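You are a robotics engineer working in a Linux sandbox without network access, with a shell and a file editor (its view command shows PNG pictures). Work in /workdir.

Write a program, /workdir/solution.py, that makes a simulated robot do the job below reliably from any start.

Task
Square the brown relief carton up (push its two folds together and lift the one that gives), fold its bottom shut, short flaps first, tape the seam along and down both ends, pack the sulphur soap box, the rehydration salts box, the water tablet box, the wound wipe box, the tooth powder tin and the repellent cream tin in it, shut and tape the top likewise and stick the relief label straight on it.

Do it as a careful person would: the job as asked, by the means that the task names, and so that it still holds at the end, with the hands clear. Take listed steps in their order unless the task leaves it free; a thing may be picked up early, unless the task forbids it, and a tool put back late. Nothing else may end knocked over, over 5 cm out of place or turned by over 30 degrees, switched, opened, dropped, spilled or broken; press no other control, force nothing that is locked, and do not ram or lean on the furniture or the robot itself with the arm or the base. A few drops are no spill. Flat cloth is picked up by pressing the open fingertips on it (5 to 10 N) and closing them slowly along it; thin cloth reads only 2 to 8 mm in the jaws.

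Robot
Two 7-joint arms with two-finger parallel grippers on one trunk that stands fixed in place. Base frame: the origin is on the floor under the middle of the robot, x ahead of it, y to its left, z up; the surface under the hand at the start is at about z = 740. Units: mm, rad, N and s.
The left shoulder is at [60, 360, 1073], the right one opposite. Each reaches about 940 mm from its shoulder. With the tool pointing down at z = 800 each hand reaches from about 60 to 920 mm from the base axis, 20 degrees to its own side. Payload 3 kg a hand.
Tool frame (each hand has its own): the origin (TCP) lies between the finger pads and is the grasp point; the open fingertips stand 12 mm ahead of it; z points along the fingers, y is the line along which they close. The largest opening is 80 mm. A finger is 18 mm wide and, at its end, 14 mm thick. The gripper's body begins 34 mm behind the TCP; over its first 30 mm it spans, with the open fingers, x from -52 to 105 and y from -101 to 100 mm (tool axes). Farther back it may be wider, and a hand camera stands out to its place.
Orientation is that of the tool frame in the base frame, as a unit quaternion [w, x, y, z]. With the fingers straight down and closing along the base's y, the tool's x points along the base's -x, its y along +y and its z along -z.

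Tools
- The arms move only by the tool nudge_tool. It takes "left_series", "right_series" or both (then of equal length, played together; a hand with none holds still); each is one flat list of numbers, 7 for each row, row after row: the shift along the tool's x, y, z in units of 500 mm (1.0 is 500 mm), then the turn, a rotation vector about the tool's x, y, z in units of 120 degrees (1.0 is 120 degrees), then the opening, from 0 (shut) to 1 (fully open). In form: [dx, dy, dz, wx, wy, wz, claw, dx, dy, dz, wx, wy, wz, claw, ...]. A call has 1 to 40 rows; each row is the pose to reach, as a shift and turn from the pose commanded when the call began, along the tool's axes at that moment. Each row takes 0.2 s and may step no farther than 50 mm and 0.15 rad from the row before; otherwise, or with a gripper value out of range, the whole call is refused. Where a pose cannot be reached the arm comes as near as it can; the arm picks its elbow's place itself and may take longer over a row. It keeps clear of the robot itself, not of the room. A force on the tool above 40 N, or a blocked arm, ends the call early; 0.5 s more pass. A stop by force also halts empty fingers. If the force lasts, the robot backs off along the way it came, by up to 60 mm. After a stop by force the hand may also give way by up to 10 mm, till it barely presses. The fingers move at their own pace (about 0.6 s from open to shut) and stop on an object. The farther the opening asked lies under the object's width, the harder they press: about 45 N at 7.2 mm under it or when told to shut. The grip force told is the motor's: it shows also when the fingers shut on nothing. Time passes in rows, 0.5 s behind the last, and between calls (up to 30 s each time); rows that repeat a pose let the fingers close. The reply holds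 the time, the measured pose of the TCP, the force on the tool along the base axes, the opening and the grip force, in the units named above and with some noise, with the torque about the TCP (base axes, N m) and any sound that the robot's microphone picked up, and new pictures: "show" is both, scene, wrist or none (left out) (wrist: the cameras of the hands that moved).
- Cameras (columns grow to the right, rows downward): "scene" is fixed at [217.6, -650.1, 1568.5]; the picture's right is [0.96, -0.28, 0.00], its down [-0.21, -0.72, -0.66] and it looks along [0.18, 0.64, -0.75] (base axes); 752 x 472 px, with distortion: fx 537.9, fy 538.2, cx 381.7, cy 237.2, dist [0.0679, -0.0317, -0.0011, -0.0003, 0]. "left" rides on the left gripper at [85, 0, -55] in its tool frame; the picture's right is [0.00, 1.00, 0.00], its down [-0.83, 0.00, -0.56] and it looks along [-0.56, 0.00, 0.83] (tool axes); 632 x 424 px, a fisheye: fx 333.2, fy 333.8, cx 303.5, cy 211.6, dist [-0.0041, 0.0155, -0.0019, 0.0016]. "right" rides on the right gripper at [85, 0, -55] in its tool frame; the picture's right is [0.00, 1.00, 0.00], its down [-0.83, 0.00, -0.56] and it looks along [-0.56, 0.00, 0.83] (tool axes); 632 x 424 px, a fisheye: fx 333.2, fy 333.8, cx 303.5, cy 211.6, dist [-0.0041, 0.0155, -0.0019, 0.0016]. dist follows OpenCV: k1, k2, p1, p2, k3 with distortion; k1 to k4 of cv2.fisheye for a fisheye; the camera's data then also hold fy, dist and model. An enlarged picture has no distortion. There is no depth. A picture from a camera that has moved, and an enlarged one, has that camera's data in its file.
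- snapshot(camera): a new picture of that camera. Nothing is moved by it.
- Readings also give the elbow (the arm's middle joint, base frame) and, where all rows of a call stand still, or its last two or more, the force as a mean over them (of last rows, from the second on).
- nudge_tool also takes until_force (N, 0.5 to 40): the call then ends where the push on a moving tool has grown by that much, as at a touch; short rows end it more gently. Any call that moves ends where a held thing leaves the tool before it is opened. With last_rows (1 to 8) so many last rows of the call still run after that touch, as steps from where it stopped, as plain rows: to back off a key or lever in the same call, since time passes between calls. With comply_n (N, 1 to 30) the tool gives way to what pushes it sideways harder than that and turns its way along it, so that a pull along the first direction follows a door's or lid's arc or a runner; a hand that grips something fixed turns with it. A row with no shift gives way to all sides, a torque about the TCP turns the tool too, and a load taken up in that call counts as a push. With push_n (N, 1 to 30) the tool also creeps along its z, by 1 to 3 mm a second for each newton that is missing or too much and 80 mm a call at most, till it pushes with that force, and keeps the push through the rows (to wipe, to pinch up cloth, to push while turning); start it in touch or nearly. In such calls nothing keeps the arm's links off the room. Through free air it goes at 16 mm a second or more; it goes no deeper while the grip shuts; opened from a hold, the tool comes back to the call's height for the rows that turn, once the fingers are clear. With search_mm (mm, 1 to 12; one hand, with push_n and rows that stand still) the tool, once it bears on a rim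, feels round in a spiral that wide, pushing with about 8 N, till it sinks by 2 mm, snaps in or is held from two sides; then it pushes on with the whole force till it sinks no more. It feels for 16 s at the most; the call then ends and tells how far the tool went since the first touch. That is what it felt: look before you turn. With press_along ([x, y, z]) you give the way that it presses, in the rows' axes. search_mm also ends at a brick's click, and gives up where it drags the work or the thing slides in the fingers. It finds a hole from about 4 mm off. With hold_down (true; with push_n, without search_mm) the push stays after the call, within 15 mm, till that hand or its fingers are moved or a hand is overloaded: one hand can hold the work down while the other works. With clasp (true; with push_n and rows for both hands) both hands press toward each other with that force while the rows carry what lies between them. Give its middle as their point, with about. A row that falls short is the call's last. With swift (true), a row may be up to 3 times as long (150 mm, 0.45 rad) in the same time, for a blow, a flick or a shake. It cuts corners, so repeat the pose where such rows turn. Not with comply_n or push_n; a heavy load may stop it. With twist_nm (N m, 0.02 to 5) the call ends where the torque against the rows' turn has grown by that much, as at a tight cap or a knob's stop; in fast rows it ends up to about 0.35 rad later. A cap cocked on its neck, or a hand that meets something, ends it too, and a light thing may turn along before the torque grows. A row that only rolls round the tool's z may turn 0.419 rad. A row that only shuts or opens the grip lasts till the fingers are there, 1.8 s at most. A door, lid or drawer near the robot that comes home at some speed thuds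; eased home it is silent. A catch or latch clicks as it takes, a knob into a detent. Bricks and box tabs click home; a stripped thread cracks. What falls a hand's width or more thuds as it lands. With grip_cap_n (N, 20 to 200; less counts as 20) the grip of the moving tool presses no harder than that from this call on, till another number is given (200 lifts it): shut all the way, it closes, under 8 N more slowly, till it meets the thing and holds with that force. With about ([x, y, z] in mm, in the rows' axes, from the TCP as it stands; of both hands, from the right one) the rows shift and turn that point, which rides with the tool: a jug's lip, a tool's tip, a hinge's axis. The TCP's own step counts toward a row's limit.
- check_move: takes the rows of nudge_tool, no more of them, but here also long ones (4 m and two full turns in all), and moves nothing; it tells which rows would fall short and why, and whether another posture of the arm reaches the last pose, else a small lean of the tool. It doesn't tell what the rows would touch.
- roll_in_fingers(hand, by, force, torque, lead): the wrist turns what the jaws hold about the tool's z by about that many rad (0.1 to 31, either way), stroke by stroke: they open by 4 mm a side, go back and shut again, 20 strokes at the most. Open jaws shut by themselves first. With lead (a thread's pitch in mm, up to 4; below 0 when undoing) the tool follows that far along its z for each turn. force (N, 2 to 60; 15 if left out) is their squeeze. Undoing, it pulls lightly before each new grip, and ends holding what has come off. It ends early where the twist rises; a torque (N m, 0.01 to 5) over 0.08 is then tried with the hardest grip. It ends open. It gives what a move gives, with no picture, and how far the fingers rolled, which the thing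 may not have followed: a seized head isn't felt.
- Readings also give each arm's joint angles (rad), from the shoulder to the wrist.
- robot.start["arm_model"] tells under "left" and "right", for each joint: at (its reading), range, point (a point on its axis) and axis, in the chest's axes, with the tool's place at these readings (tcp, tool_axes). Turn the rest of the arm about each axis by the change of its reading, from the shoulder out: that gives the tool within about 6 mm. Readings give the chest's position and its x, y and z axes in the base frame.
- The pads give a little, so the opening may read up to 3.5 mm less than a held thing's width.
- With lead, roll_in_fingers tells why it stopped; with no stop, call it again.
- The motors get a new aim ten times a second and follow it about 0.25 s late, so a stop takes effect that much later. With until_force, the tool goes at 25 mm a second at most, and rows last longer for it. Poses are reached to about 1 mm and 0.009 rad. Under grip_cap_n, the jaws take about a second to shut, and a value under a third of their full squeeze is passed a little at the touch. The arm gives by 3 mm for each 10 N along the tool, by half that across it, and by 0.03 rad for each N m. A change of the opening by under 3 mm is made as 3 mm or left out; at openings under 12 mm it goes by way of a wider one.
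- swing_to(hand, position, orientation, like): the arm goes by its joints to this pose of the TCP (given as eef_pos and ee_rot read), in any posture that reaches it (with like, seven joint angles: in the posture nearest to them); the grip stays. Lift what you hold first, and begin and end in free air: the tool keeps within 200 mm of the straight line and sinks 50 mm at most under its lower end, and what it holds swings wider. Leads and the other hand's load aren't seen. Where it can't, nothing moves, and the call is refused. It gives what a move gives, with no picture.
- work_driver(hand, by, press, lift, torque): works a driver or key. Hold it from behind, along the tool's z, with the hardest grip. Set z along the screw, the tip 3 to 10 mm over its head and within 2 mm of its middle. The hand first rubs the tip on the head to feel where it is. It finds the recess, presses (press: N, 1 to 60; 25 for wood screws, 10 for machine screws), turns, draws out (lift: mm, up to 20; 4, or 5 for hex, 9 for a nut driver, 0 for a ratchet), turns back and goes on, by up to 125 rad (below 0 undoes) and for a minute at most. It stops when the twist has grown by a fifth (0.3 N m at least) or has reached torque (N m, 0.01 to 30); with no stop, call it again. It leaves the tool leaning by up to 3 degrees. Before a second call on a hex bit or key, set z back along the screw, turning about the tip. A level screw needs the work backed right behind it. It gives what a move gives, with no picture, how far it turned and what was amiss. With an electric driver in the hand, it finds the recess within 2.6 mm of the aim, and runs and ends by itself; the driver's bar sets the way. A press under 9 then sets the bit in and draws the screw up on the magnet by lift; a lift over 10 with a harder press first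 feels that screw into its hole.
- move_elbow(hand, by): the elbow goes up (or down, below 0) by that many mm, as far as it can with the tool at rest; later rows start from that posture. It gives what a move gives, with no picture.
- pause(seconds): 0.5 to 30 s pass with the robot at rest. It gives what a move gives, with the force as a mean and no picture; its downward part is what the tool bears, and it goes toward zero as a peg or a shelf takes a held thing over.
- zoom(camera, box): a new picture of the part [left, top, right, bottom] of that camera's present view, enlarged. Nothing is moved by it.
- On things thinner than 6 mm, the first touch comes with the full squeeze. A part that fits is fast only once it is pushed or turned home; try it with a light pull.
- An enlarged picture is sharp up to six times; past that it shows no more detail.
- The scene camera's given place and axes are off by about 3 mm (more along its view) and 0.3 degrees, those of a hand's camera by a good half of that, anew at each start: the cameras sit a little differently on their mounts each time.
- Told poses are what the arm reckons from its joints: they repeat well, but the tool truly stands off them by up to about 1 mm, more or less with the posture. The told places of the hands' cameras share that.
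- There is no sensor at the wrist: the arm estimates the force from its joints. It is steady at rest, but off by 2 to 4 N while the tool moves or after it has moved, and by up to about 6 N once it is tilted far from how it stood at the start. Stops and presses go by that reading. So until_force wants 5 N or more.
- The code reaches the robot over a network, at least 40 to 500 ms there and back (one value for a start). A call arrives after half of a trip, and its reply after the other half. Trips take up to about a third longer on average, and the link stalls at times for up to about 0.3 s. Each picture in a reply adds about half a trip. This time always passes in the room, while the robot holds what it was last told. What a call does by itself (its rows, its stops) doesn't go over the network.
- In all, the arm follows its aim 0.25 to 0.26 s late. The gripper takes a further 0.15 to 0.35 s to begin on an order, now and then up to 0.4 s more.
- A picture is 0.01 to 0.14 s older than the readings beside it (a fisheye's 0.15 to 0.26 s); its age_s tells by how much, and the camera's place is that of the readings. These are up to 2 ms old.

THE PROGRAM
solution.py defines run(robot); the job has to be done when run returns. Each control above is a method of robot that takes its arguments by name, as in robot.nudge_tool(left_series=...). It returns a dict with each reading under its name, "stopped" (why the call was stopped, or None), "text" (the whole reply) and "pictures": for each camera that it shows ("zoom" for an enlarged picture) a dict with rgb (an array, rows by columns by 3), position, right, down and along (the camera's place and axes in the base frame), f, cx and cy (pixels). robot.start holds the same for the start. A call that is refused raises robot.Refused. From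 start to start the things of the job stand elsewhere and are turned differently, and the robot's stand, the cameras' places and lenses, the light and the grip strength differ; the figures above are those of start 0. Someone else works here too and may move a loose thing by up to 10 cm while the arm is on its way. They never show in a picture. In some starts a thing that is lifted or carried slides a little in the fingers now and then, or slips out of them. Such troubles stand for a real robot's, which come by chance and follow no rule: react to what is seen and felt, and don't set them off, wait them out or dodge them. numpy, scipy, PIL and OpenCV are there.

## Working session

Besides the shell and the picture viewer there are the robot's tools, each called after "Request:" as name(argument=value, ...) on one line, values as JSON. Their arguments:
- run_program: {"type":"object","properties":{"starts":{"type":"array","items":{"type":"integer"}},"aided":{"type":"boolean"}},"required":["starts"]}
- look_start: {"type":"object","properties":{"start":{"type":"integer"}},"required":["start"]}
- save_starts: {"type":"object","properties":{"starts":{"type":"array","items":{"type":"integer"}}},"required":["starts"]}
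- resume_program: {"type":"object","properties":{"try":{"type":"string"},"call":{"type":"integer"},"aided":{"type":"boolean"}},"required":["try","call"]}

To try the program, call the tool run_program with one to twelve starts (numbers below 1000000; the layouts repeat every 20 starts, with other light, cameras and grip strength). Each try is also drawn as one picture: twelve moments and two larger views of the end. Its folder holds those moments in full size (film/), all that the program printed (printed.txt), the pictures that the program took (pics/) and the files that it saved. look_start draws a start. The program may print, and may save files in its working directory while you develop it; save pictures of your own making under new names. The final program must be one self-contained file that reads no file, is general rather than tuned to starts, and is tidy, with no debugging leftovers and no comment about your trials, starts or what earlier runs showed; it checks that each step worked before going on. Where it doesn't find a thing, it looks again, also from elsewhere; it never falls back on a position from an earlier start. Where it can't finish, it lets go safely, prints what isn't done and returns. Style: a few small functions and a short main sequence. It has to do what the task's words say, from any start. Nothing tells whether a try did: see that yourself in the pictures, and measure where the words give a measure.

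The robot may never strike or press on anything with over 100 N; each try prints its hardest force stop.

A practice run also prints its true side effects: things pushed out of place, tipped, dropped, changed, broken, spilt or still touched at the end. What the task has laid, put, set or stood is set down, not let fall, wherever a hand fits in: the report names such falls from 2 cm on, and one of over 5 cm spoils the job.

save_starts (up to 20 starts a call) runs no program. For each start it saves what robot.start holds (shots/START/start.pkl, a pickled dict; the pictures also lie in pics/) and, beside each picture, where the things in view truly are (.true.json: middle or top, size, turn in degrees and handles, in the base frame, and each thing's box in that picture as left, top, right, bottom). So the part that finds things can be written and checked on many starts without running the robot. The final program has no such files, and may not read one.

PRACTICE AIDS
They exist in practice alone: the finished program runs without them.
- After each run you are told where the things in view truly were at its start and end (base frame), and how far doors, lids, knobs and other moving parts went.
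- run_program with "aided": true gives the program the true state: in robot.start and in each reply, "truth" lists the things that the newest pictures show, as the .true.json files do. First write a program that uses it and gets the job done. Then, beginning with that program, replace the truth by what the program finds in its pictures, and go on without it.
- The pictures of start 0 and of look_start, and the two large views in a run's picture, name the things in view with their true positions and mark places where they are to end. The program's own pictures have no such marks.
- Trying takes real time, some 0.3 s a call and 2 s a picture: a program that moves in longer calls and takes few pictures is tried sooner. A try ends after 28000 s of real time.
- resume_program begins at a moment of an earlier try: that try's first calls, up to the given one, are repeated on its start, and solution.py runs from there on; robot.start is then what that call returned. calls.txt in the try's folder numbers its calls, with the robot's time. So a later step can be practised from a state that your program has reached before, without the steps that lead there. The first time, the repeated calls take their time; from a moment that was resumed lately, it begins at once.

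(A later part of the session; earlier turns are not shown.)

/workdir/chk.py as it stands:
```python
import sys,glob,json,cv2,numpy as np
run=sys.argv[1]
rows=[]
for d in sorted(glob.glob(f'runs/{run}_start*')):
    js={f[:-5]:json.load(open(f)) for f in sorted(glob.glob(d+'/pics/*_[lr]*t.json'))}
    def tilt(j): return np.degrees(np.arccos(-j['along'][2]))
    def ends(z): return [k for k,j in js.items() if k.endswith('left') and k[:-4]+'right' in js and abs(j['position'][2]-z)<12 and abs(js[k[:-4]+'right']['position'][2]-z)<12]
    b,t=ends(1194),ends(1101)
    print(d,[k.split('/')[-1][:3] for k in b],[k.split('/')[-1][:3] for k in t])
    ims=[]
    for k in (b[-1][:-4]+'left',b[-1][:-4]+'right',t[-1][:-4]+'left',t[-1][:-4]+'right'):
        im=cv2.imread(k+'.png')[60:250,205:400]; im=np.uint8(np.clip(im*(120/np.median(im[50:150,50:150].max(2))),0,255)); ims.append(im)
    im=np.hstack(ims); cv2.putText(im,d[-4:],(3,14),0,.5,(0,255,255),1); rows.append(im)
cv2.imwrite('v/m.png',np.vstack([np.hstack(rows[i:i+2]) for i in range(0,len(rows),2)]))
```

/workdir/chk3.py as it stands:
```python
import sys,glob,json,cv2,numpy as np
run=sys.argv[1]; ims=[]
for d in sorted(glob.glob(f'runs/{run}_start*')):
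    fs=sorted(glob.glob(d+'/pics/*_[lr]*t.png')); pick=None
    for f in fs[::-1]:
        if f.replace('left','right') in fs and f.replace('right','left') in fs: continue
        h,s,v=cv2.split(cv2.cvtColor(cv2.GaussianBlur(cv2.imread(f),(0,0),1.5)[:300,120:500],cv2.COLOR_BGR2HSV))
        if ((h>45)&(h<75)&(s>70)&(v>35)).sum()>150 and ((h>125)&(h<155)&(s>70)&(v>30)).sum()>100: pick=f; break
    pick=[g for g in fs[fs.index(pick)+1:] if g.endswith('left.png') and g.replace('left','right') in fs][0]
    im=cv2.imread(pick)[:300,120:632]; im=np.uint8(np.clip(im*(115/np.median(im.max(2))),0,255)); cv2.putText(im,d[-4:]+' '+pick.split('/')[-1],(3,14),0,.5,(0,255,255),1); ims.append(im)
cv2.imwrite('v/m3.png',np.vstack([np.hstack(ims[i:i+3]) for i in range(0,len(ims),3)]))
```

Request:
run_program(starts=[1036,1037,1038,1039,1040,1041,1042,1043,1044,1045,1046,1047])

```text
start 1036: the program ran to its end; ended at 982 s after 394 calls; force stops 0; side effects: none; picture: runs/187_start1036/film.png
truly, at the start (base frame, mm): brown relief carton middle [644.0, -76.0, 742.0], turned -95.0 degrees; sulphur soap box middle [534.0, 99.0, 754.0], turned -11.0 degrees; brown relief carton inside top [604.0, -72.0, 838.0], turned -95.0 degrees; rehydration salts box middle [445.0, 315.0, 756.0], turned 152.0 degrees; water tablet box middle [413.0, 216.0, 752.0], turned -117.0 degrees; wound wipe box middle [596.0, 334.0, 755.0], turned -139.0 degrees; tooth powder tin middle [714.0, 231.0, 757.0], turned -91.0 degrees; repellent cream tin middle [731.0, 310.0, 754.0], turned -135.0 degrees; relief label middle [666.0, 116.0, 815.0], turned -90.0 degrees; brown relief carton left bottom flap middle [555.0, -53.0, 749.0], turned to 0.0 degrees (shut 90.0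, open 0.0); brown relief carton front bottom flap middle [550.0, -67.0, 742.0], turned to 0.0 degrees (shut 90.0, open 0.0); brown relief carton left wall middle [645.0, -61.0, 749.0], turned to 2.0 degrees (shut 90.0, open 0.0); brown relief carton back bottom flap middle [532.0, -256.0, 752.0], turned to 0.0 degrees (shut 90.0, open 0.0); brown relief carton back wall middle [626.0, -265.0, 752.0], turned to 178.0 degrees (shut 90.0, open 0.0); brown relief carton left top flap middle [734.0, -69.0, 749.0], turned to 0.0 degrees (shut 90.0, open 0.0); brown relief carton right bottom flap middle [535.0, -272.0, 745.0], turned to -0.0 degrees (shut 90.0, open 0.0)
truly, at the end (base frame, mm): brown relief carton middle [540.0, -110.0, 787.0], turned -23.0 degrees; relief label middle [526.0, -158.0, 835.0], turned -114.0 degrees; brown relief carton back top flap middle [480.0, -242.0, 833.0], turned to 90.0 degrees (shut 90.0, open 0.0); brown relief carton left top flap middle [442.0, -174.0, 829.0], turned to 89.9 degrees (shut 90.0, open 0.0); brown relief carton front top flap middle [521.0, -154.0, 833.0], turned to 90.2 degrees (shut 90.0, open 0.0); brown relief carton right top flap middle [559.0, -223.0, 829.0], turned to 89.9 degrees (shut 90.0, open 0.0)
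truly, parts that move: brown relief carton left bottom flap turns from 90 (shut) to 0 (open) degrees: 0 at the start, 0 to 147 on the way, 89.8 at the end; brown relief carton front bottom flap turns from 90 (shut) to 0 (open) degrees: 0 at the start, 0 to 90.3 on the way, 90 at the end; brown relief carton left wall turns from 90 (shut) to 0 (open) degrees: 2 at the start, 2 to 134.8 on the way, 90.7 at the end; brown relief carton back bottom flap turns from 90 (shut) to 0 (open) degrees: 0 at the start, 0 to 90.3 on the way, 90 at the end; brown relief carton back wall turns from 90 (shut) to 0 (open) degrees: 178 at the start, 45.2 to 178 on the way, 89.3 at the end; brown relief carton left top flap turns from 90 (shut) to 0 (open) degrees: 0 at the start, 0 to 100 on the way, 89.9 at the end; brown relief carton right bottom flap turns from 90 (shut) to 0 (open) degrees: -0 at the start, -0 to 146 on the way, 89.8 at the end; brown relief carton right wall turns from 90 (shut) to 0 (open) degrees: 2 at the start, 2 to 134.8 on the way, 90.7 at the end

start 1037: the program ran to its end; ended at 1047 s after 433 calls; force stops 0; side effects: none; picture: runs/187_start1037/film.png
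truly, at the start (base frame, mm): brown relief carton middle [387.0, -175.0, 742.0], turned -90.0 degrees; sulphur soap box middle [297.0, 211.0, 754.0], turned -5.0 degrees; brown relief carton inside top [347.0, -175.0, 838.0], turned -90.0 degrees; rehydration salts box middle [501.0, 220.0, 756.0], turned -17.0 degrees; water tablet box middle [307.0, 50.0, 752.0], turned -115.0 degrees; wound wipe box middle [411.0, 142.0, 755.0], turned 71.0 degrees; tooth powder tin middle [292.0, 140.0, 757.0], turned -169.0 degrees; repellent cream tin middle [548.0, 134.0, 754.0], turned -90.0 degrees; relief label middle [516.0, 16.0, 815.0], turned -90.0 degrees; label feeder middle [544.0, 16.0, 777.0], turned -90.0 degrees; carton leaflet middle [757.0, -280.0, 873.0], turned -90.0 degrees; brown relief carton left top flap middle [477.0, -160.0, 749.0], turned to 0.0 degrees (shut 90.0, open 0.0); brown relief carton back top flap middle [480.0, -365.0, 752.0], turned to 0.0 degrees (shut 90.0, open 0.0); brown relief carton front top flap middle [480.0, -175.0, 742.0], turned to 0.0 degrees (shut 90.0, open 0.0); brown relief carton right top flap middle [476.0, -380.0, 745.0], turned to -0.0 degrees (shut 90.0, open 0.0); brown relief carton left wall middle [387.0, -160.0, 749.0], turned to 2.0 degrees (shut 90.0, open 0.0)
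truly, at the end (base frame, mm): brown relief carton middle [492.0, -187.0, 787.0], turned -24.0 degrees; relief label middle [481.0, -238.0, 835.0], turned -114.0 degrees; brown relief carton left top flap middle [392.0, -250.0, 829.0], turned to 89.9 degrees (shut 90.0, open 0.0); brown relief carton back top flap middle [430.0, -319.0, 833.0], turned to 89.9 degrees (shut 90.0, open 0.0); brown relief carton front top flap middle [472.0, -231.0, 833.0], turned to 90.1 degrees (shut 90.0, open 0.0); brown relief carton right top flap middle [509.0, -300.0, 829.0], turned to 89.9 degrees (shut 90.0, open 0.0)
truly, parts that move: brown relief carton left top flap turns from 90 (shut) to 0 (open) degrees: 0 at the start, 0 to 100.5 on the way, 89.9 at the end; brown relief carton back top flap turns from 90 (shut) to 0 (open) degrees: 0 at the start, -99.5 to 90.2 on the way, 89.9 at the end; brown relief carton front top flap turns from 90 (shut) to 0 (open) degrees: 0 at the start, -100 to 90.6 on the way, 90.1 at the end; brown relief carton right top flap turns from 90 (shut) to 0 (open) degrees: -0 at the start, -0 to 100.3 on the way, 89.9 at the end; brown relief carton left wall turns from 90 (shut) to 0 (open) degrees: 2 at the start, 2 to 135 on the way, 91 at the end; brown relief carton back wall turns from 90 (shut) to 0 (open) degrees: 178 at the start, 45 to 178 on the way, 89 at the end; brown relief carton right wall turns from 90 (shut) to 0 (open) degrees: 2 at the start, 2 to 135 on the way, 91 at the end; brown relief carton back bottom flap turns from 90 (shut) to 0 (open) degrees: 0 at the start, 0 to 90.3 on the way, 90 at the end

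start 1038: the program ran to its end; ended at 1046 s after 416 calls; force stops 0; side effects: none; picture: runs/187_start1038/film.png
truly, at the start (base frame, mm): brown relief carton middle [527.0, -201.0, 742.0], turned -65.0 degrees; sulphur soap box middle [488.0, 115.0, 754.0], turned 52.0 degrees; brown relief carton inside top [491.0, -217.0, 838.0], turned -65.0 degrees; rehydration salts box middle [755.0, 233.0, 756.0], turned 175.0 degrees; water tablet box middle [508.0, 253.0, 752.0], turned 73.0 degrees; wound wipe box middle [603.0, 31.0, 755.0], turned -162.0 degrees; tooth powder tin middle [610.0, 197.0, 757.0], turned -156.0 degrees; repellent cream tin middle [790.0, 125.0, 754.0], turned 9.0 degrees; relief label middle [716.0, 16.0, 815.0], turned -90.0 degrees; label feeder middle [744.0, 16.0, 777.0], turned -90.0 degrees; brown relief carton back wall middle [606.0, -374.0, 752.0], turned to 178.0 degrees (shut 90.0, open 0.0); brown relief carton back top flap middle [692.0, -335.0, 752.0], turned to 0.0 degrees (shut 90.0, open 0.0); brown relief carton back bottom flap middle [521.0, -412.0, 752.0], turned to 0.0 degrees (shut 90.0, open 0.0); brown relief carton right top flap middle [694.0, -350.0, 745.0], turned to -0.0 degrees (shut 90.0, open 0.0); brown relief carton right bottom flap middle [531.0, -425.0, 745.0], turned to -0.0 degrees (shut 90.0, open 0.0); brown relief carton left wall middle [521.0, -187.0, 749.0], turned to 2.0 degrees (shut 90.0, open 0.0)
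truly, at the end (base frame, mm): brown relief carton middle [574.0, -129.0, 787.0], turned -23.0 degrees; relief label middle [560.0, -180.0, 835.0], turned -113.0 degrees; brown relief carton back top flap middle [515.0, -262.0, 833.0], turned to 90.0 degrees (shut 90.0, open 0.0); brown relief carton left top flap middle [477.0, -193.0, 829.0], turned to 89.9 degrees (shut 90.0, open 0.0); brown relief carton front top flap middle [555.0, -173.0, 833.0], turned to 90.2 degrees (shut 90.0, open 0.0); brown relief carton right top flap middle [594.0, -242.0, 829.0], turned to 89.9 degrees (shut 90.0, open 0.0)
truly, parts that move: brown relief carton back wall turns from 90 (shut) to 0 (open) degrees: 178 at the start, 45 to 178 on the way, 89.5 at the end; brown relief carton back top flap turns from 90 (shut) to 0 (open) degrees: 0 at the start, -98.3 to 90.2 on the way, 90 at the end; brown relief carton back bottom flap turns from 90 (shut) to 0 (open) degrees: 0 at the start, 0 to 90.3 on the way, 90 at the end; brown relief carton right top flap turns from 90 (shut) to 0 (open) degrees: -0 at the start, -0 to 102.3 on the way, 89.9 at the end; brown relief carton right bottom flap turns from 90 (shut) to 0 (open) degrees: -0 at the start, -0 to 146.3 on the way, 89.8 at the end; brown relief carton left wall turns from 90 (shut) to 0 (open) degrees: 2 at the start, 2 to 135 on the way, 90.5 at the end; brown relief carton right wall turns from 90 (shut) to 0 (open) degrees: 2 at the start, 2 to 91.3 on the way, 90.5 at the end; brown relief carton left bottom flap turns from 90 (shut) to 0 (open) degrees: 0 at the start, 0 to 147 on the way, 89.8 at the end

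start 1039: the program ran to its end; ended at 996 s after 416 calls; force stops 0; side effects: none; picture: runs/187_start1039/film.png
truly, at the start (base frame, mm): brown relief carton middle [601.0, -200.0, 742.0], turned -100.0 degrees; sulphur soap box middle [514.0, -3.0, 754.0], turned -74.0 degrees; brown relief carton inside top [562.0, -193.0, 838.0], turned -100.0 degrees; rehydration salts box middle [614.0, -23.0, 756.0], turned -97.0 degrees; water tablet box middle [674.0, 210.0, 752.0], turned 104.0 degrees; wound wipe box middle [609.0, 98.0, 755.0], turned -24.0 degrees; tooth powder tin middle [481.0, 86.0, 757.0], turned -2.0 degrees; repellent cream tin middle [803.0, 138.0, 754.0], turned 15.0 degrees; relief label middle [744.0, 12.0, 815.0], turned -100.0 degrees; brown relief carton left bottom flap middle [515.0, -169.0, 749.0], turned to 0.0 degrees (shut 90.0, open 0.0); brown relief carton left wall middle [603.0, -185.0, 749.0], turned to 2.0 degrees (shut 90.0, open 0.0); brown relief carton front bottom flap middle [508.0, -183.0, 742.0], turned to 0.0 degrees (shut 90.0, open 0.0); brown relief carton back bottom flap middle [474.0, -370.0, 752.0], turned to 0.0 degrees (shut 90.0, open 0.0); brown relief carton back wall middle [566.0, -387.0, 752.0], turned to 178.0 degrees (shut 90.0, open 0.0); label feeder middle [772.0, 7.0, 777.0], turned -100.0 degrees; brown relief carton right bottom flap middle [475.0, -385.0, 745.0], turned to -0.0 degrees (shut 90.0, open 0.0)
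truly, at the end (base frame, mm): brown relief carton middle [574.0, -119.0, 787.0], turned -22.0 degrees; relief label middle [562.0, -169.0, 835.0], turned -112.0 degrees; brown relief carton back top flap middle [523.0, -255.0, 833.0], turned to 89.9 degrees (shut 90.0, open 0.0); brown relief carton left top flap middle [481.0, -185.0, 829.0], turned to 89.9 degrees (shut 90.0, open 0.0); brown relief carton front top flap middle [557.0, -164.0, 833.0], turned to 90.1 degrees (shut 90.0, open 0.0); brown relief carton right top flap middle [599.0, -234.0, 829.0], turned to 89.9 degrees (shut 90.0, open 0.0)
truly, parts that move: brown relief carton left bottom flap turns from 90 (shut) to 0 (open) degrees: 0 at the start, 0 to 146.7 on the way, 89.8 at the end; brown relief carton left wall turns from 90 (shut) to 0 (open) degrees: 2 at the start, 2 to 135 on the way, 89.1 at the end; brown relief carton front bottom flap turns from 90 (shut) to 0 (open) degrees: 0 at the start, -0.1 to 90.3 on the way, 90 at the end; brown relief carton back bottom flap turns from 90 (shut) to 0 (open) degrees: 0 at the start, 0 to 90.2 on the way, 90 at the end; brown relief carton back wall turns from 90 (shut) to 0 (open) degrees: 178 at the start, 45 to 178 on the way, 90.9 at the end; brown relief carton right bottom flap turns from 90 (shut) to 0 (open) degrees: -0 at the start, -0 to 145.8 on the way, 89.8 at the end; brown relief carton right wall turns from 90 (shut) to 0 (open) degrees: 2 at the start, 2 to 135 on the way, 89.1 at the end; brown relief carton back top flap turns from 90 (shut) to 0 (open) degrees: 0 at the start, -99.3 to 90.2 on the way, 89.9 at the end

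start 1040: the program ran to its end; ended at 1085 s after 433 calls; force stops 0; side effects: none; picture: runs/187_start1040/film.png
truly, at the start (base frame, mm): brown relief carton middle [465.0, -46.0, 742.0], turned -77.0 degrees; sulphur soap box middle [276.0, 136.0, 754.0], turned 154.0 degrees; brown relief carton inside top [426.0, -54.0, 838.0], turned -77.0 degrees; rehydration salts box middle [439.0, 288.0, 756.0], turned -159.0 degrees; water tablet box middle [438.0, 141.0, 752.0], turned 58.0 degrees; wound wipe box middle [310.0, 265.0, 755.0], turned 160.0 degrees; tooth powder tin middle [489.0, 393.0, 757.0], turned 120.0 degrees; repellent cream tin middle [588.0, 338.0, 754.0], turned -146.0 degrees; relief label middle [541.0, 165.0, 815.0], turned -101.0 degrees; brown relief carton back top flap middle [598.0, -210.0, 752.0], turned to 0.0 degrees (shut 90.0, open 0.0); carton leaflet middle [780.0, -57.0, 873.0], turned -84.0 degrees; brown relief carton left top flap middle [549.0, -11.0, 749.0], turned to 0.0 degrees (shut 90.0, open 0.0); brown relief carton front top flap middle [556.0, -25.0, 742.0], turned to 0.0 degrees (shut 90.0, open 0.0); brown relief carton back wall middle [507.0, -231.0, 752.0], turned to 178.0 degrees (shut 90.0, open 0.0); brown relief carton left wall middle [461.0, -31.0, 749.0], turned to 2.0 degrees (shut 90.0, open 0.0); brown relief carton back bottom flap middle [415.0, -252.0, 752.0], turned to 0.0 degrees (shut 90.0, open 0.0)
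truly, at the end (base frame, mm): brown relief carton middle [531.0, -112.0, 787.0], turned -23.0 degrees; relief label middle [518.0, -162.0, 835.0], turned -113.0 degrees; brown relief carton left top flap middle [435.0, -177.0, 829.0], turned to 89.9 degrees (shut 90.0, open 0.0); brown relief carton back top flap middle [475.0, -246.0, 833.0], turned to 89.9 degrees (shut 90.0, open 0.0); brown relief carton front top flap middle [513.0, -157.0, 833.0], turned to 90.2 degrees (shut 90.0, open 0.0)
truly, parts that move: brown relief carton back top flap turns from 90 (shut) to 0 (open) degrees: 0 at the start, -99.3 to 90.2 on the way, 89.9 at the end; brown relief carton left top flap turns from 90 (shut) to 0 (open) degrees: 0 at the start, 0 to 106.2 on the way, 89.9 at the end; brown relief carton front top flap turns from 90 (shut) to 0 (open) degrees: 0 at the start, -100 to 90.9 on the way, 90.2 at the end; brown relief carton back wall turns from 90 (shut) to 0 (open) degrees: 178 at the start, 45.3 to 178 on the way, 90.1 at the end; brown relief carton left wall turns from 90 (shut) to 0 (open) degrees: 2 at the start, 2 to 134.7 on the way, 89.9 at the end; brown relief carton back bottom flap turns from 90 (shut) to 0 (open) degrees: 0 at the start, 0 to 90.3 on the way, 90 at the end; brown relief carton left bottom flap turns from 90 (shut) to 0 (open) degrees: 0 at the start, 0 to 146.6 on the way, 89.8 at the end; brown relief carton front bottom flap turns from 90 (shut) to 0 (open) degrees: 0 at the start, -0.1 to 90.2 on the way, 90 at the end

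start 1041: the program ran to its end; ended at 1184 s after 509 calls; force stops 0; side effects: none; picture: runs/187_start1041/film.png
truly, at the start (base frame, mm): brown relief carton middle [435.0, -172.0, 742.0], turned -69.0 degrees; sulphur soap box middle [281.0, 138.0, 754.0], turned 87.0 degrees; brown relief carton inside top [398.0, -186.0, 838.0], turned -69.0 degrees; rehydration salts box middle [449.0, 249.0, 756.0], turned 94.0 degrees; water tablet box middle [356.0, 186.0, 752.0], turned -82.0 degrees; wound wipe box middle [327.0, 39.0, 755.0], turned -167.0 degrees; tooth powder tin middle [361.0, 314.0, 757.0], turned -125.0 degrees; repellent cream tin middle [643.0, 242.0, 754.0], turned 112.0 degrees; relief label middle [453.0, 59.0, 815.0], turned -82.0 degrees; label feeder middle [481.0, 63.0, 777.0], turned -82.0 degrees; brown relief carton back top flap middle [592.0, -314.0, 752.0], turned to 0.0 degrees (shut 90.0, open 0.0); brown relief carton back wall middle [505.0, -349.0, 752.0], turned to 178.0 degrees (shut 90.0, open 0.0); brown relief carton front top flap middle [522.0, -138.0, 742.0], turned to 0.0 degrees (shut 90.0, open 0.0); brown relief carton left top flap middle [513.0, -125.0, 749.0], turned to 0.0 degrees (shut 90.0, open 0.0); brown relief carton left wall middle [430.0, -158.0, 749.0], turned to 2.0 degrees (shut 90.0, open 0.0); brown relief carton back bottom flap middle [417.0, -383.0, 752.0], turned to 0.0 degrees (shut 90.0, open 0.0)
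truly, at the end (base frame, mm): brown relief carton middle [501.0, -167.0, 787.0], turned -25.0 degrees; relief label middle [483.0, -215.0, 835.0], turned -115.0 degrees; brown relief carton left top flap middle [402.0, -228.0, 829.0], turned to 89.9 degrees (shut 90.0, open 0.0); brown relief carton back top flap middle [439.0, -298.0, 833.0], turned to 89.9 degrees (shut 90.0, open 0.0); brown relief carton front top flap middle [481.0, -210.0, 833.0], turned to 90.2 degrees (shut 90.0, open 0.0); brown relief carton right top flap middle [518.0, -281.0, 829.0], turned to 89.9 degrees (shut 90.0, open 0.0)
truly, parts that move: brown relief carton back top flap turns from 90 (shut) to 0 (open) degrees: 0 at the start, -98.2 to 90.2 on the way, 89.9 at the end; brown relief carton back wall turns from 90 (shut) to 0 (open) degrees: 178 at the start, 45 to 178 on the way, 89.8 at the end; brown relief carton front top flap turns from 90 (shut) to 0 (open) degrees: 0 at the start, -99.1 to 90.9 on the way, 90.2 at the end; brown relief carton left top flap turns from 90 (shut) to 0 (open) degrees: 0 at the start, 0 to 105.7 on the way, 89.9 at the end; brown relief carton left wall turns from 90 (shut) to 0 (open) degrees: 2 at the start, 2 to 135 on the way, 90.2 at the end; brown relief carton back bottom flap turns from 90 (shut) to 0 (open) degrees: 0 at the start, 0 to 90.3 on the way, 90 at the end; brown relief carton front bottom flap turns from 90 (shut) to 0 (open) degrees: 0 at the start, 0 to 90.3 on the way, 90 at the end; brown relief carton left bottom flap turns from 90 (shut) to 0 (open) degrees: 0 at the start, 0 to 146.7 on the way, 89.8 at the end
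Trying again: the tape does not lie as it should
The work with the tape gun was broken off: it slid in the fingers
Trying again: the tape does not lie as it should

start 1042: the program ran to its end; ended at 1145 s after 463 calls; force stops 0; side effects: none; picture: runs/187_start1042/film.png
truly, at the start (base frame, mm): brown relief carton middle [474.0, -235.0, 742.0], turned -77.0 degrees; sulphur soap box middle [457.0, 142.0, 754.0], turned 134.0 degrees; brown relief carton inside top [435.0, -243.0, 838.0], turned -77.0 degrees; rehydration salts box middle [481.0, 11.0, 756.0], turned -164.0 degrees; water tablet box middle [581.0, 120.0, 752.0], turned 178.0 degrees; wound wipe box middle [442.0, -72.0, 755.0], turned -174.0 degrees; tooth powder tin middle [666.0, 91.0, 757.0], turned -93.0 degrees; repellent cream tin middle [728.0, 169.0, 754.0], turned -162.0 degrees; relief label middle [655.0, -25.0, 815.0], turned -92.0 degrees; brown relief carton left top flap middle [558.0, -200.0, 749.0], turned to 0.0 degrees (shut 90.0, open 0.0); brown relief carton front top flap middle [565.0, -214.0, 742.0], turned to 0.0 degrees (shut 90.0, open 0.0); brown relief carton left wall middle [471.0, -220.0, 749.0], turned to 2.0 degrees (shut 90.0, open 0.0); label feeder middle [683.0, -25.0, 777.0], turned -92.0 degrees; brown relief carton back top flap middle [607.0, -399.0, 752.0], turned to 0.0 degrees (shut 90.0, open 0.0); brown relief carton back wall middle [516.0, -420.0, 752.0], turned to 178.0 degrees (shut 90.0, open 0.0); brown relief carton left bottom flap middle [383.0, -240.0, 749.0], turned to 0.0 degrees (shut 90.0, open 0.0)
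truly, at the end (base frame, mm): brown relief carton middle [537.0, -162.0, 787.0], turned -23.0 degrees; relief label middle [516.0, -210.0, 835.0], turned -113.0 degrees; brown relief carton back top flap middle [478.0, -295.0, 833.0], turned to 89.9 degrees (shut 90.0, open 0.0); brown relief carton left top flap middle [439.0, -227.0, 829.0], turned to 89.9 degrees (shut 90.0, open 0.0); brown relief carton front top flap middle [518.0, -207.0, 833.0], turned to 90.2 degrees (shut 90.0, open 0.0); brown relief carton right top flap middle [557.0, -275.0, 829.0], turned to 89.9 degrees (shut 90.0, open 0.0)
truly, parts that move: brown relief carton left top flap turns from 90 (shut) to 0 (open) degrees: 0 at the start, 0 to 102.6 on the way, 89.9 at the end; brown relief carton front top flap turns from 90 (shut) to 0 (open) degrees: 0 at the start, -98.7 to 90.6 on the way, 90.2 at the end; brown relief carton left wall turns from 90 (shut) to 0 (open) degrees: 2 at the start, 2 to 135 on the way, 90.7 at the end; brown relief carton back top flap turns from 90 (shut) to 0 (open) degrees: 0 at the start, -98.7 to 90.2 on the way, 89.9 at the end; brown relief carton back wall turns from 90 (shut) to 0 (open) degrees: 178 at the start, 45 to 178 on the way, 89.3 at the end; brown relief carton left bottom flap turns from 90 (shut) to 0 (open) degrees: 0 at the start, 0 to 146.2 on the way, 89.8 at the end; brown relief carton back bottom flap turns from 90 (shut) to 0 (open) degrees: 0 at the start, 0 to 90.3 on the way, 90 at the end; brown relief carton front bottom flap turns from 90 (shut) to 0 (open) degrees: 0 at the start, 0 to 90.3 on the way, 90 at the end

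start 1043: the program ran to its end; ended at 1131 s after 437 calls; force stops 0; side effects: none; picture: runs/187_start1043/film.png
truly, at the start (base frame, mm): brown relief carton middle [403.0, -85.0, 742.0], turned -90.0 degrees; sulphur soap box middle [290.0, 134.0, 754.0], turned 53.0 degrees; brown relief carton inside top [363.0, -85.0, 838.0], turned -90.0 degrees; rehydration salts box middle [424.0, 316.0, 756.0], turned 82.0 degrees; water tablet box middle [286.0, 251.0, 752.0], turned -121.0 degrees; wound wipe box middle [397.0, 193.0, 755.0], turned 33.0 degrees; tooth powder tin middle [543.0, 265.0, 757.0], turned -21.0 degrees; repellent cream tin middle [629.0, 251.0, 754.0], turned -128.0 degrees; relief label middle [516.0, 116.0, 815.0], turned -90.0 degrees; carton leaflet middle [757.0, -180.0, 873.0], turned -90.0 degrees; brown relief carton left top flap middle [493.0, -70.0, 749.0], turned to 0.0 degrees (shut 90.0, open 0.0); brown relief carton front top flap middle [497.0, -85.0, 742.0], turned to 0.0 degrees (shut 90.0, open 0.0); label feeder middle [544.0, 116.0, 777.0], turned -90.0 degrees; brown relief carton back top flap middle [497.0, -275.0, 752.0], turned to 0.0 degrees (shut 90.0, open 0.0); brown relief carton left wall middle [403.0, -70.0, 749.0], turned to 2.0 degrees (shut 90.0, open 0.0); brown relief carton right top flap middle [493.0, -290.0, 745.0], turned to -0.0 degrees (shut 90.0, open 0.0)
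truly, at the end (base frame, mm): brown relief carton middle [504.0, -164.0, 787.0], turned -23.0 degrees; relief label middle [493.0, -216.0, 835.0], turned -114.0 degrees; brown relief carton left top flap middle [406.0, -228.0, 829.0], turned to 89.9 degrees (shut 90.0, open 0.0); brown relief carton back top flap middle [444.0, -296.0, 833.0], turned to 89.9 degrees (shut 90.0, open 0.0); brown relief carton front top flap middle [485.0, -208.0, 833.0], turned to 90.2 degrees (shut 90.0, open 0.0)
truly, parts that move: brown relief carton left top flap turns from 90 (shut) to 0 (open) degrees: 0 at the start, 0 to 102.6 on the way, 89.9 at the end; brown relief carton front top flap turns from 90 (shut) to 0 (open) degrees: 0 at the start, -99.5 to 90.7 on the way, 90.2 at the end; brown relief carton back top flap turns from 90 (shut) to 0 (open) degrees: 0 at the start, -99.4 to 90.2 on the way, 89.9 at the end; brown relief carton left wall turns from 90 (shut) to 0 (open) degrees: 2 at the start, 2 to 135 on the way, 90.9 at the end; brown relief carton right top flap turns from 90 (shut) to 0 (open) degrees: -0 at the start, -0 to 101.8 on the way, 89.9 at the end; brown relief carton back wall turns from 90 (shut) to 0 (open) degrees: 178 at the start, 45 to 178 on the way, 89.1 at the end; brown relief carton right wall turns from 90 (shut) to 0 (open) degrees: 2 at the start, 2 to 135 on the way, 90.9 at the end; brown relief carton right bottom flap turns from 90 (shut) to 0 (open) degrees: -0 at the start, -0 to 146.5 on the way, 89.8 at the end

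start 1044: the program ran to its end; ended at 935 s after 384 calls; force stops 0; side effects: none; picture: runs/187_start1044/film.png
truly, at the start (base frame, mm): brown relief carton middle [419.0, -103.0, 742.0], turned -78.0 degrees; sulphur soap box middle [507.0, 180.0, 754.0], turned 135.0 degrees; brown relief carton inside top [380.0, -111.0, 838.0], turned -78.0 degrees; rehydration salts box middle [381.0, 215.0, 756.0], turned 175.0 degrees; water tablet box middle [541.0, 299.0, 752.0], turned 54.0 degrees; wound wipe box middle [458.0, 77.0, 755.0], turned 129.0 degrees; tooth powder tin middle [673.0, 247.0, 757.0], turned -121.0 degrees; repellent cream tin middle [759.0, 245.0, 754.0], turned -87.0 degrees; relief label middle [639.0, 122.0, 815.0], turned -83.0 degrees; brown relief carton back top flap middle [549.0, -270.0, 752.0], turned to 0.0 degrees (shut 90.0, open 0.0); brown relief carton left top flap middle [504.0, -70.0, 749.0], turned to 0.0 degrees (shut 90.0, open 0.0); brown relief carton front top flap middle [511.0, -84.0, 742.0], turned to 0.0 degrees (shut 90.0, open 0.0); brown relief carton back wall middle [457.0, -289.0, 752.0], turned to 178.0 degrees (shut 90.0, open 0.0); brown relief carton left wall middle [416.0, -88.0, 749.0], turned to 2.0 degrees (shut 90.0, open 0.0); label feeder middle [667.0, 125.0, 777.0], turned -83.0 degrees; brown relief carton left bottom flap middle [327.0, -107.0, 749.0], turned to 0.0 degrees (shut 90.0, open 0.0)
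truly, at the end (base frame, mm): brown relief carton middle [528.0, -125.0, 787.0], turned -23.0 degrees; relief label middle [513.0, -175.0, 835.0], turned -114.0 degrees; brown relief carton back top flap middle [469.0, -258.0, 833.0], turned to 89.9 degrees (shut 90.0, open 0.0); brown relief carton left top flap middle [430.0, -189.0, 829.0], turned to 89.9 degrees (shut 90.0, open 0.0); brown relief carton front top flap middle [509.0, -170.0, 833.0], turned to 90.1 degrees (shut 90.0, open 0.0); brown relief carton right top flap middle [548.0, -238.0, 829.0], turned to 89.9 degrees (shut 90.0, open 0.0)
truly, parts that move: brown relief carton back top flap turns from 90 (shut) to 0 (open) degrees: 0 at the start, -99.7 to 90.2 on the way, 89.9 at the end; brown relief carton left top flap turns from 90 (shut) to 0 (open) degrees: 0 at the start, 0 to 101.1 on the way, 89.9 at the end; brown relief carton front top flap turns from 90 (shut) to 0 (open) degrees: 0 at the start, -98.8 to 90.6 on the way, 90.1 at the end; brown relief carton back wall turns from 90 (shut) to 0 (open) degrees: 178 at the start, 45.3 to 178 on the way, 89.5 at the end; brown relief carton left wall turns from 90 (shut) to 0 (open) degrees: 2 at the start, 2 to 134.7 on the way, 90.5 at the end; brown relief carton left bottom flap turns from 90 (shut) to 0 (open) degrees: 0 at the start, 0 to 148 on the way, 89.8 at the end; brown relief carton back bottom flap turns from 90 (shut) to 0 (open) degrees: 0 at the start, 0 to 90.2 on the way, 90 at the end; brown relief carton right bottom flap turns from 90 (shut) to 0 (open) degrees: -0 at the start, -0 to 144.3 on the way, 89.8 at the end

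start 1045: the program ran to its end; ended at 1155 s after 447 calls; force stops 0; side effects: none; picture: runs/187_start1045/film.png
truly, at the start (base frame, mm): brown relief carton middle [608.0, -55.0, 742.0], turned -125.0 degrees; sulphur soap box middle [443.0, 136.0, 754.0], turned -124.0 degrees; brown relief carton inside top [575.0, -33.0, 838.0], turned -125.0 degrees; rehydration salts box middle [575.0, 217.0, 756.0], turned 3.0 degrees; water tablet box middle [455.0, 316.0, 752.0], turned -93.0 degrees; wound wipe box middle [586.0, 325.0, 755.0], turned 127.0 degrees; tooth powder tin middle [568.0, 133.0, 757.0], turned -81.0 degrees; repellent cream tin middle [714.0, 349.0, 754.0], turned 38.0 degrees; relief label middle [682.0, 170.0, 815.0], turned -87.0 degrees; brown relief carton back bottom flap middle [422.0, -158.0, 752.0], turned to 0.0 degrees (shut 90.0, open 0.0); label feeder middle [710.0, 172.0, 777.0], turned -87.0 degrees; brown relief carton right bottom flap middle [417.0, -173.0, 745.0], turned to -0.0 degrees (shut 90.0, open 0.0); brown relief carton left bottom flap middle [542.0, 8.0, 749.0], turned to 0.0 degrees (shut 90.0, open 0.0); brown relief carton front bottom flap middle [530.0, -2.0, 742.0], turned to 0.0 degrees (shut 90.0, open 0.0); brown relief carton back wall middle [500.0, -211.0, 752.0], turned to 178.0 degrees (shut 90.0, open 0.0); brown relief carton right wall middle [491.0, -224.0, 745.0], turned to 2.0 degrees (shut 90.0, open 0.0)
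truly, at the end (base frame, mm): brown relief carton middle [571.0, -104.0, 787.0], turned -24.0 degrees; relief label middle [559.0, -156.0, 835.0], turned -115.0 degrees; brown relief carton left top flap middle [473.0, -167.0, 829.0], turned to 89.9 degrees (shut 90.0, open 0.0); brown relief carton back top flap middle [511.0, -236.0, 833.0], turned to 90.0 degrees (shut 90.0, open 0.0); brown relief carton front top flap middle [551.0, -148.0, 833.0], turned to 90.1 degrees (shut 90.0, open 0.0); brown relief carton right top flap middle [589.0, -218.0, 829.0], turned to 89.9 degrees (shut 90.0, open 0.0)
truly, parts that move: brown relief carton back bottom flap turns from 90 (shut) to 0 (open) degrees: 0 at the start, 0 to 90.2 on the way, 90 at the end; brown relief carton right bottom flap turns from 90 (shut) to 0 (open) degrees: -0 at the start, -0 to 146.3 on the way, 89.8 at the end; brown relief carton left bottom flap turns from 90 (shut) to 0 (open) degrees: 0 at the start, 0 to 146.8 on the way, 89.8 at the end; brown relief carton front bottom flap turns from 90 (shut) to 0 (open) degrees: 0 at the start, -0.4 to 90.3 on the way, 90 at the end; brown relief carton back wall turns from 90 (shut) to 0 (open) degrees: 178 at the start, 45 to 178 on the way, 89.8 at the end; brown relief carton right wall turns from 90 (shut) to 0 (open) degrees: 2 at the start, 2 to 135 on the way, 90.2 at the end; brown relief carton right top flap turns from 90 (shut) to 0 (open) degrees: -0 at the start, -0 to 98.8 on the way, 89.9 at the end; brown relief carton back top flap turns from 90 (shut) to 0 (open) degrees: 0 at the start, -98.9 to 90.2 on the way, 90 at the end

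start 1046: the program ran to its end; ended at 1117 s after 416 calls; force stops 0; side effects: none; picture: runs/187_start1046/film.png
truly, at the start (base frame, mm): brown relief carton middle [471.0, -220.0, 742.0], turned -70.0 degrees; sulphur soap box middle [389.0, 59.0, 754.0], turned 168.0 degrees; brown relief carton inside top [434.0, -234.0, 838.0], turned -70.0 degrees; rehydration salts box middle [509.0, 73.0, 756.0], turned 154.0 degrees; water tablet box middle [388.0, 179.0, 752.0], turned -61.0 degrees; wound wipe box middle [517.0, -34.0, 755.0], turned 74.0 degrees; tooth powder tin middle [718.0, 177.0, 757.0], turned 107.0 degrees; repellent cream tin middle [639.0, 122.0, 754.0], turned -61.0 degrees; relief label middle [639.0, 7.0, 815.0], turned -103.0 degrees; label feeder middle [666.0, 1.0, 777.0], turned -103.0 degrees; brown relief carton back top flap middle [624.0, -367.0, 752.0], turned to 0.0 degrees (shut 90.0, open 0.0); brown relief carton left top flap middle [551.0, -176.0, 749.0], turned to 0.0 degrees (shut 90.0, open 0.0); brown relief carton front top flap middle [559.0, -189.0, 742.0], turned to 0.0 degrees (shut 90.0, open 0.0); brown relief carton back wall middle [535.0, -399.0, 752.0], turned to 178.0 degrees (shut 90.0, open 0.0); brown relief carton left wall middle [466.0, -206.0, 749.0], turned to 2.0 degrees (shut 90.0, open 0.0); brown relief carton back bottom flap middle [447.0, -431.0, 752.0], turned to 0.0 degrees (shut 90.0, open 0.0)
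truly, at the end (base frame, mm): brown relief carton middle [487.0, -179.0, 787.0], turned -23.0 degrees; relief label middle [472.0, -227.0, 835.0], turned -114.0 degrees; brown relief carton back top flap middle [427.0, -312.0, 833.0], turned to 89.9 degrees (shut 90.0, open 0.0); brown relief carton left top flap middle [389.0, -243.0, 829.0], turned to 89.9 degrees (shut 90.0, open 0.0); brown relief carton front top flap middle [468.0, -223.0, 833.0], turned to 90.1 degrees (shut 90.0, open 0.0); brown relief carton right top flap middle [507.0, -292.0, 829.0], turned to 89.9 degrees (shut 90.0, open 0.0)
truly, parts that move: brown relief carton back top flap turns from 90 (shut) to 0 (open) degrees: 0 at the start, -98.3 to 90.2 on the way, 89.9 at the end; brown relief carton left top flap turns from 90 (shut) to 0 (open) degrees: 0 at the start, 0 to 100.4 on the way, 89.9 at the end; brown relief carton front top flap turns from 90 (shut) to 0 (open) degrees: 0 at the start, -99.7 to 90.6 on the way, 90.1 at the end; brown relief carton back wall turns from 90 (shut) to 0 (open) degrees: 178 at the start, 45 to 178 on the way, 89.3 at the end; brown relief carton left wall turns from 90 (shut) to 0 (open) degrees: 2 at the start, 2 to 135 on the way, 90.7 at the end; brown relief carton back bottom flap turns from 90 (shut) to 0 (open) degrees: 0 at the start, 0 to 90.2 on the way, 90 at the end; brown relief carton right bottom flap turns from 90 (shut) to 0 (open) degrees: -0 at the start, -0 to 145.8 on the way, 89.8 at the end; brown relief carton front bottom flap turns from 90 (shut) to 0 (open) degrees: 0 at the start, -0.1 to 90.3 on the way, 90 at the end

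start 1047: the program ran to its end; ended at 1055 s after 432 calls; force stops 0; side effects: none; picture: runs/187_start1047/film.png
truly, at the start (base frame, mm): brown relief carton middle [403.0, -85.0, 742.0], turned -90.0 degrees; sulphur soap box middle [428.0, 329.0, 754.0], turned 153.0 degrees; brown relief carton inside top [363.0, -85.0, 838.0], turned -90.0 degrees; rehydration salts box middle [383.0, 220.0, 756.0], turned -88.0 degrees; water tablet box middle [270.0, 140.0, 752.0], turned -107.0 degrees; wound wipe box middle [401.0, 85.0, 755.0], turned -57.0 degrees; tooth powder tin middle [337.0, 305.0, 757.0], turned 45.0 degrees; repellent cream tin middle [646.0, 223.0, 754.0], turned 97.0 degrees; relief label middle [516.0, 116.0, 815.0], turned -90.0 degrees; label feeder middle [544.0, 116.0, 777.0], turned -90.0 degrees; carton leaflet middle [757.0, -180.0, 873.0], turned -90.0 degrees; brown relief carton left top flap middle [493.0, -70.0, 749.0], turned to 0.0 degrees (shut 90.0, open 0.0); brown relief carton front top flap middle [497.0, -85.0, 742.0], turned to 0.0 degrees (shut 90.0, open 0.0); brown relief carton back top flap middle [497.0, -275.0, 752.0], turned to 0.0 degrees (shut 90.0, open 0.0); brown relief carton right top flap middle [493.0, -290.0, 745.0], turned to -0.0 degrees (shut 90.0, open 0.0); brown relief carton left wall middle [403.0, -70.0, 749.0], turned to 2.0 degrees (shut 90.0, open 0.0)
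truly, at the end (base frame, mm): brown relief carton middle [505.0, -157.0, 787.0], turned -23.0 degrees; relief label middle [488.0, -205.0, 835.0], turned -114.0 degrees; brown relief carton back top flap middle [448.0, -290.0, 833.0], turned to 90.0 degrees (shut 90.0, open 0.0); brown relief carton left top flap middle [408.0, -221.0, 829.0], turned to 89.9 degrees (shut 90.0, open 0.0); brown relief carton front top flap middle [486.0, -201.0, 833.0], turned to 90.2 degrees (shut 90.0, open 0.0); brown relief carton right top flap middle [526.0, -271.0, 829.0], turned to 89.9 degrees (shut 90.0, open 0.0)
truly, parts that move: brown relief carton left top flap turns from 90 (shut) to 0 (open) degrees: 0 at the start, 0 to 104.1 on the way, 89.9 at the end; brown relief carton front top flap turns from 90 (shut) to 0 (open) degrees: 0 at the start, -98.9 to 91 on the way, 90.2 at the end; brown relief carton back top flap turns from 90 (shut) to 0 (open) degrees: 0 at the start, -98.2 to 90.3 on the way, 90 at the end; brown relief carton right top flap turns from 90 (shut) to 0 (open) degrees: -0 at the start, -0 to 105.3 on the way, 89.9 at the end; brown relief carton left wall turns from 90 (shut) to 0 (open) degrees: 2 at the start, 2 to 134.4 on the way, 90.2 at the end; brown relief carton back wall turns from 90 (shut) to 0 (open) degrees: 178 at the start, 45.6 to 178 on the way, 89.9 at the end; brown relief carton right wall turns from 90 (shut) to 0 (open) degrees: 2 at the start, 2 to 134.4 on the way, 90.2 at the end; brown relief carton right bottom flap turns from 90 (shut) to 0 (open) degrees: -0 at the start, -0 to 146.5 on the way, 89.8 at the end
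```

```bash
cd /workdir; cp solution.py final_187.py; python3 chk.py 187; cp v/m.png v/m1.png; python3 chk3.py 187; F=""; for s in $(seq 1036 1047); do F="$F $(ls runs/187_start$s/pics/*_left.png | tail -1)"; done; python3 - $F <<'E'
import sys,cv2,numpy as np
ims=[]
for f in sys.argv[1:]:
    im=cv2.imread(f)[20:260,180:440]; im=np.uint8(np.clip(im*(115/np.median(im.max(2))),0,255)); cv2.putText(im,f.split('/')[1][-4:],(3,14),0,.5,(0,255,255),1); ims.append(im)
cv2.imwrite('v/m2.png',np.vstack([np.hstack(ims[i:i+6]) for i in range(0,12,6)]))
E
```

```text
runs/187_start1036 ['174'] ['393']
runs/187_start1037 ['180'] ['434']
runs/187_start1038 ['178'] ['421']
runs/187_start1039 ['212'] ['424']
runs/187_start1040 ['176'] ['436']
runs/187_start1041 ['166', '242'] ['441', '514']
runs/187_start1042 ['234'] ['470']
runs/187_start1043 ['176'] ['441']
runs/187_start1044 ['174'] ['388']
runs/187_start1045 ['194'] ['456']
runs/187_start1046 ['176'] ['418']
runs/187_start1047 ['175'] ['435']
```

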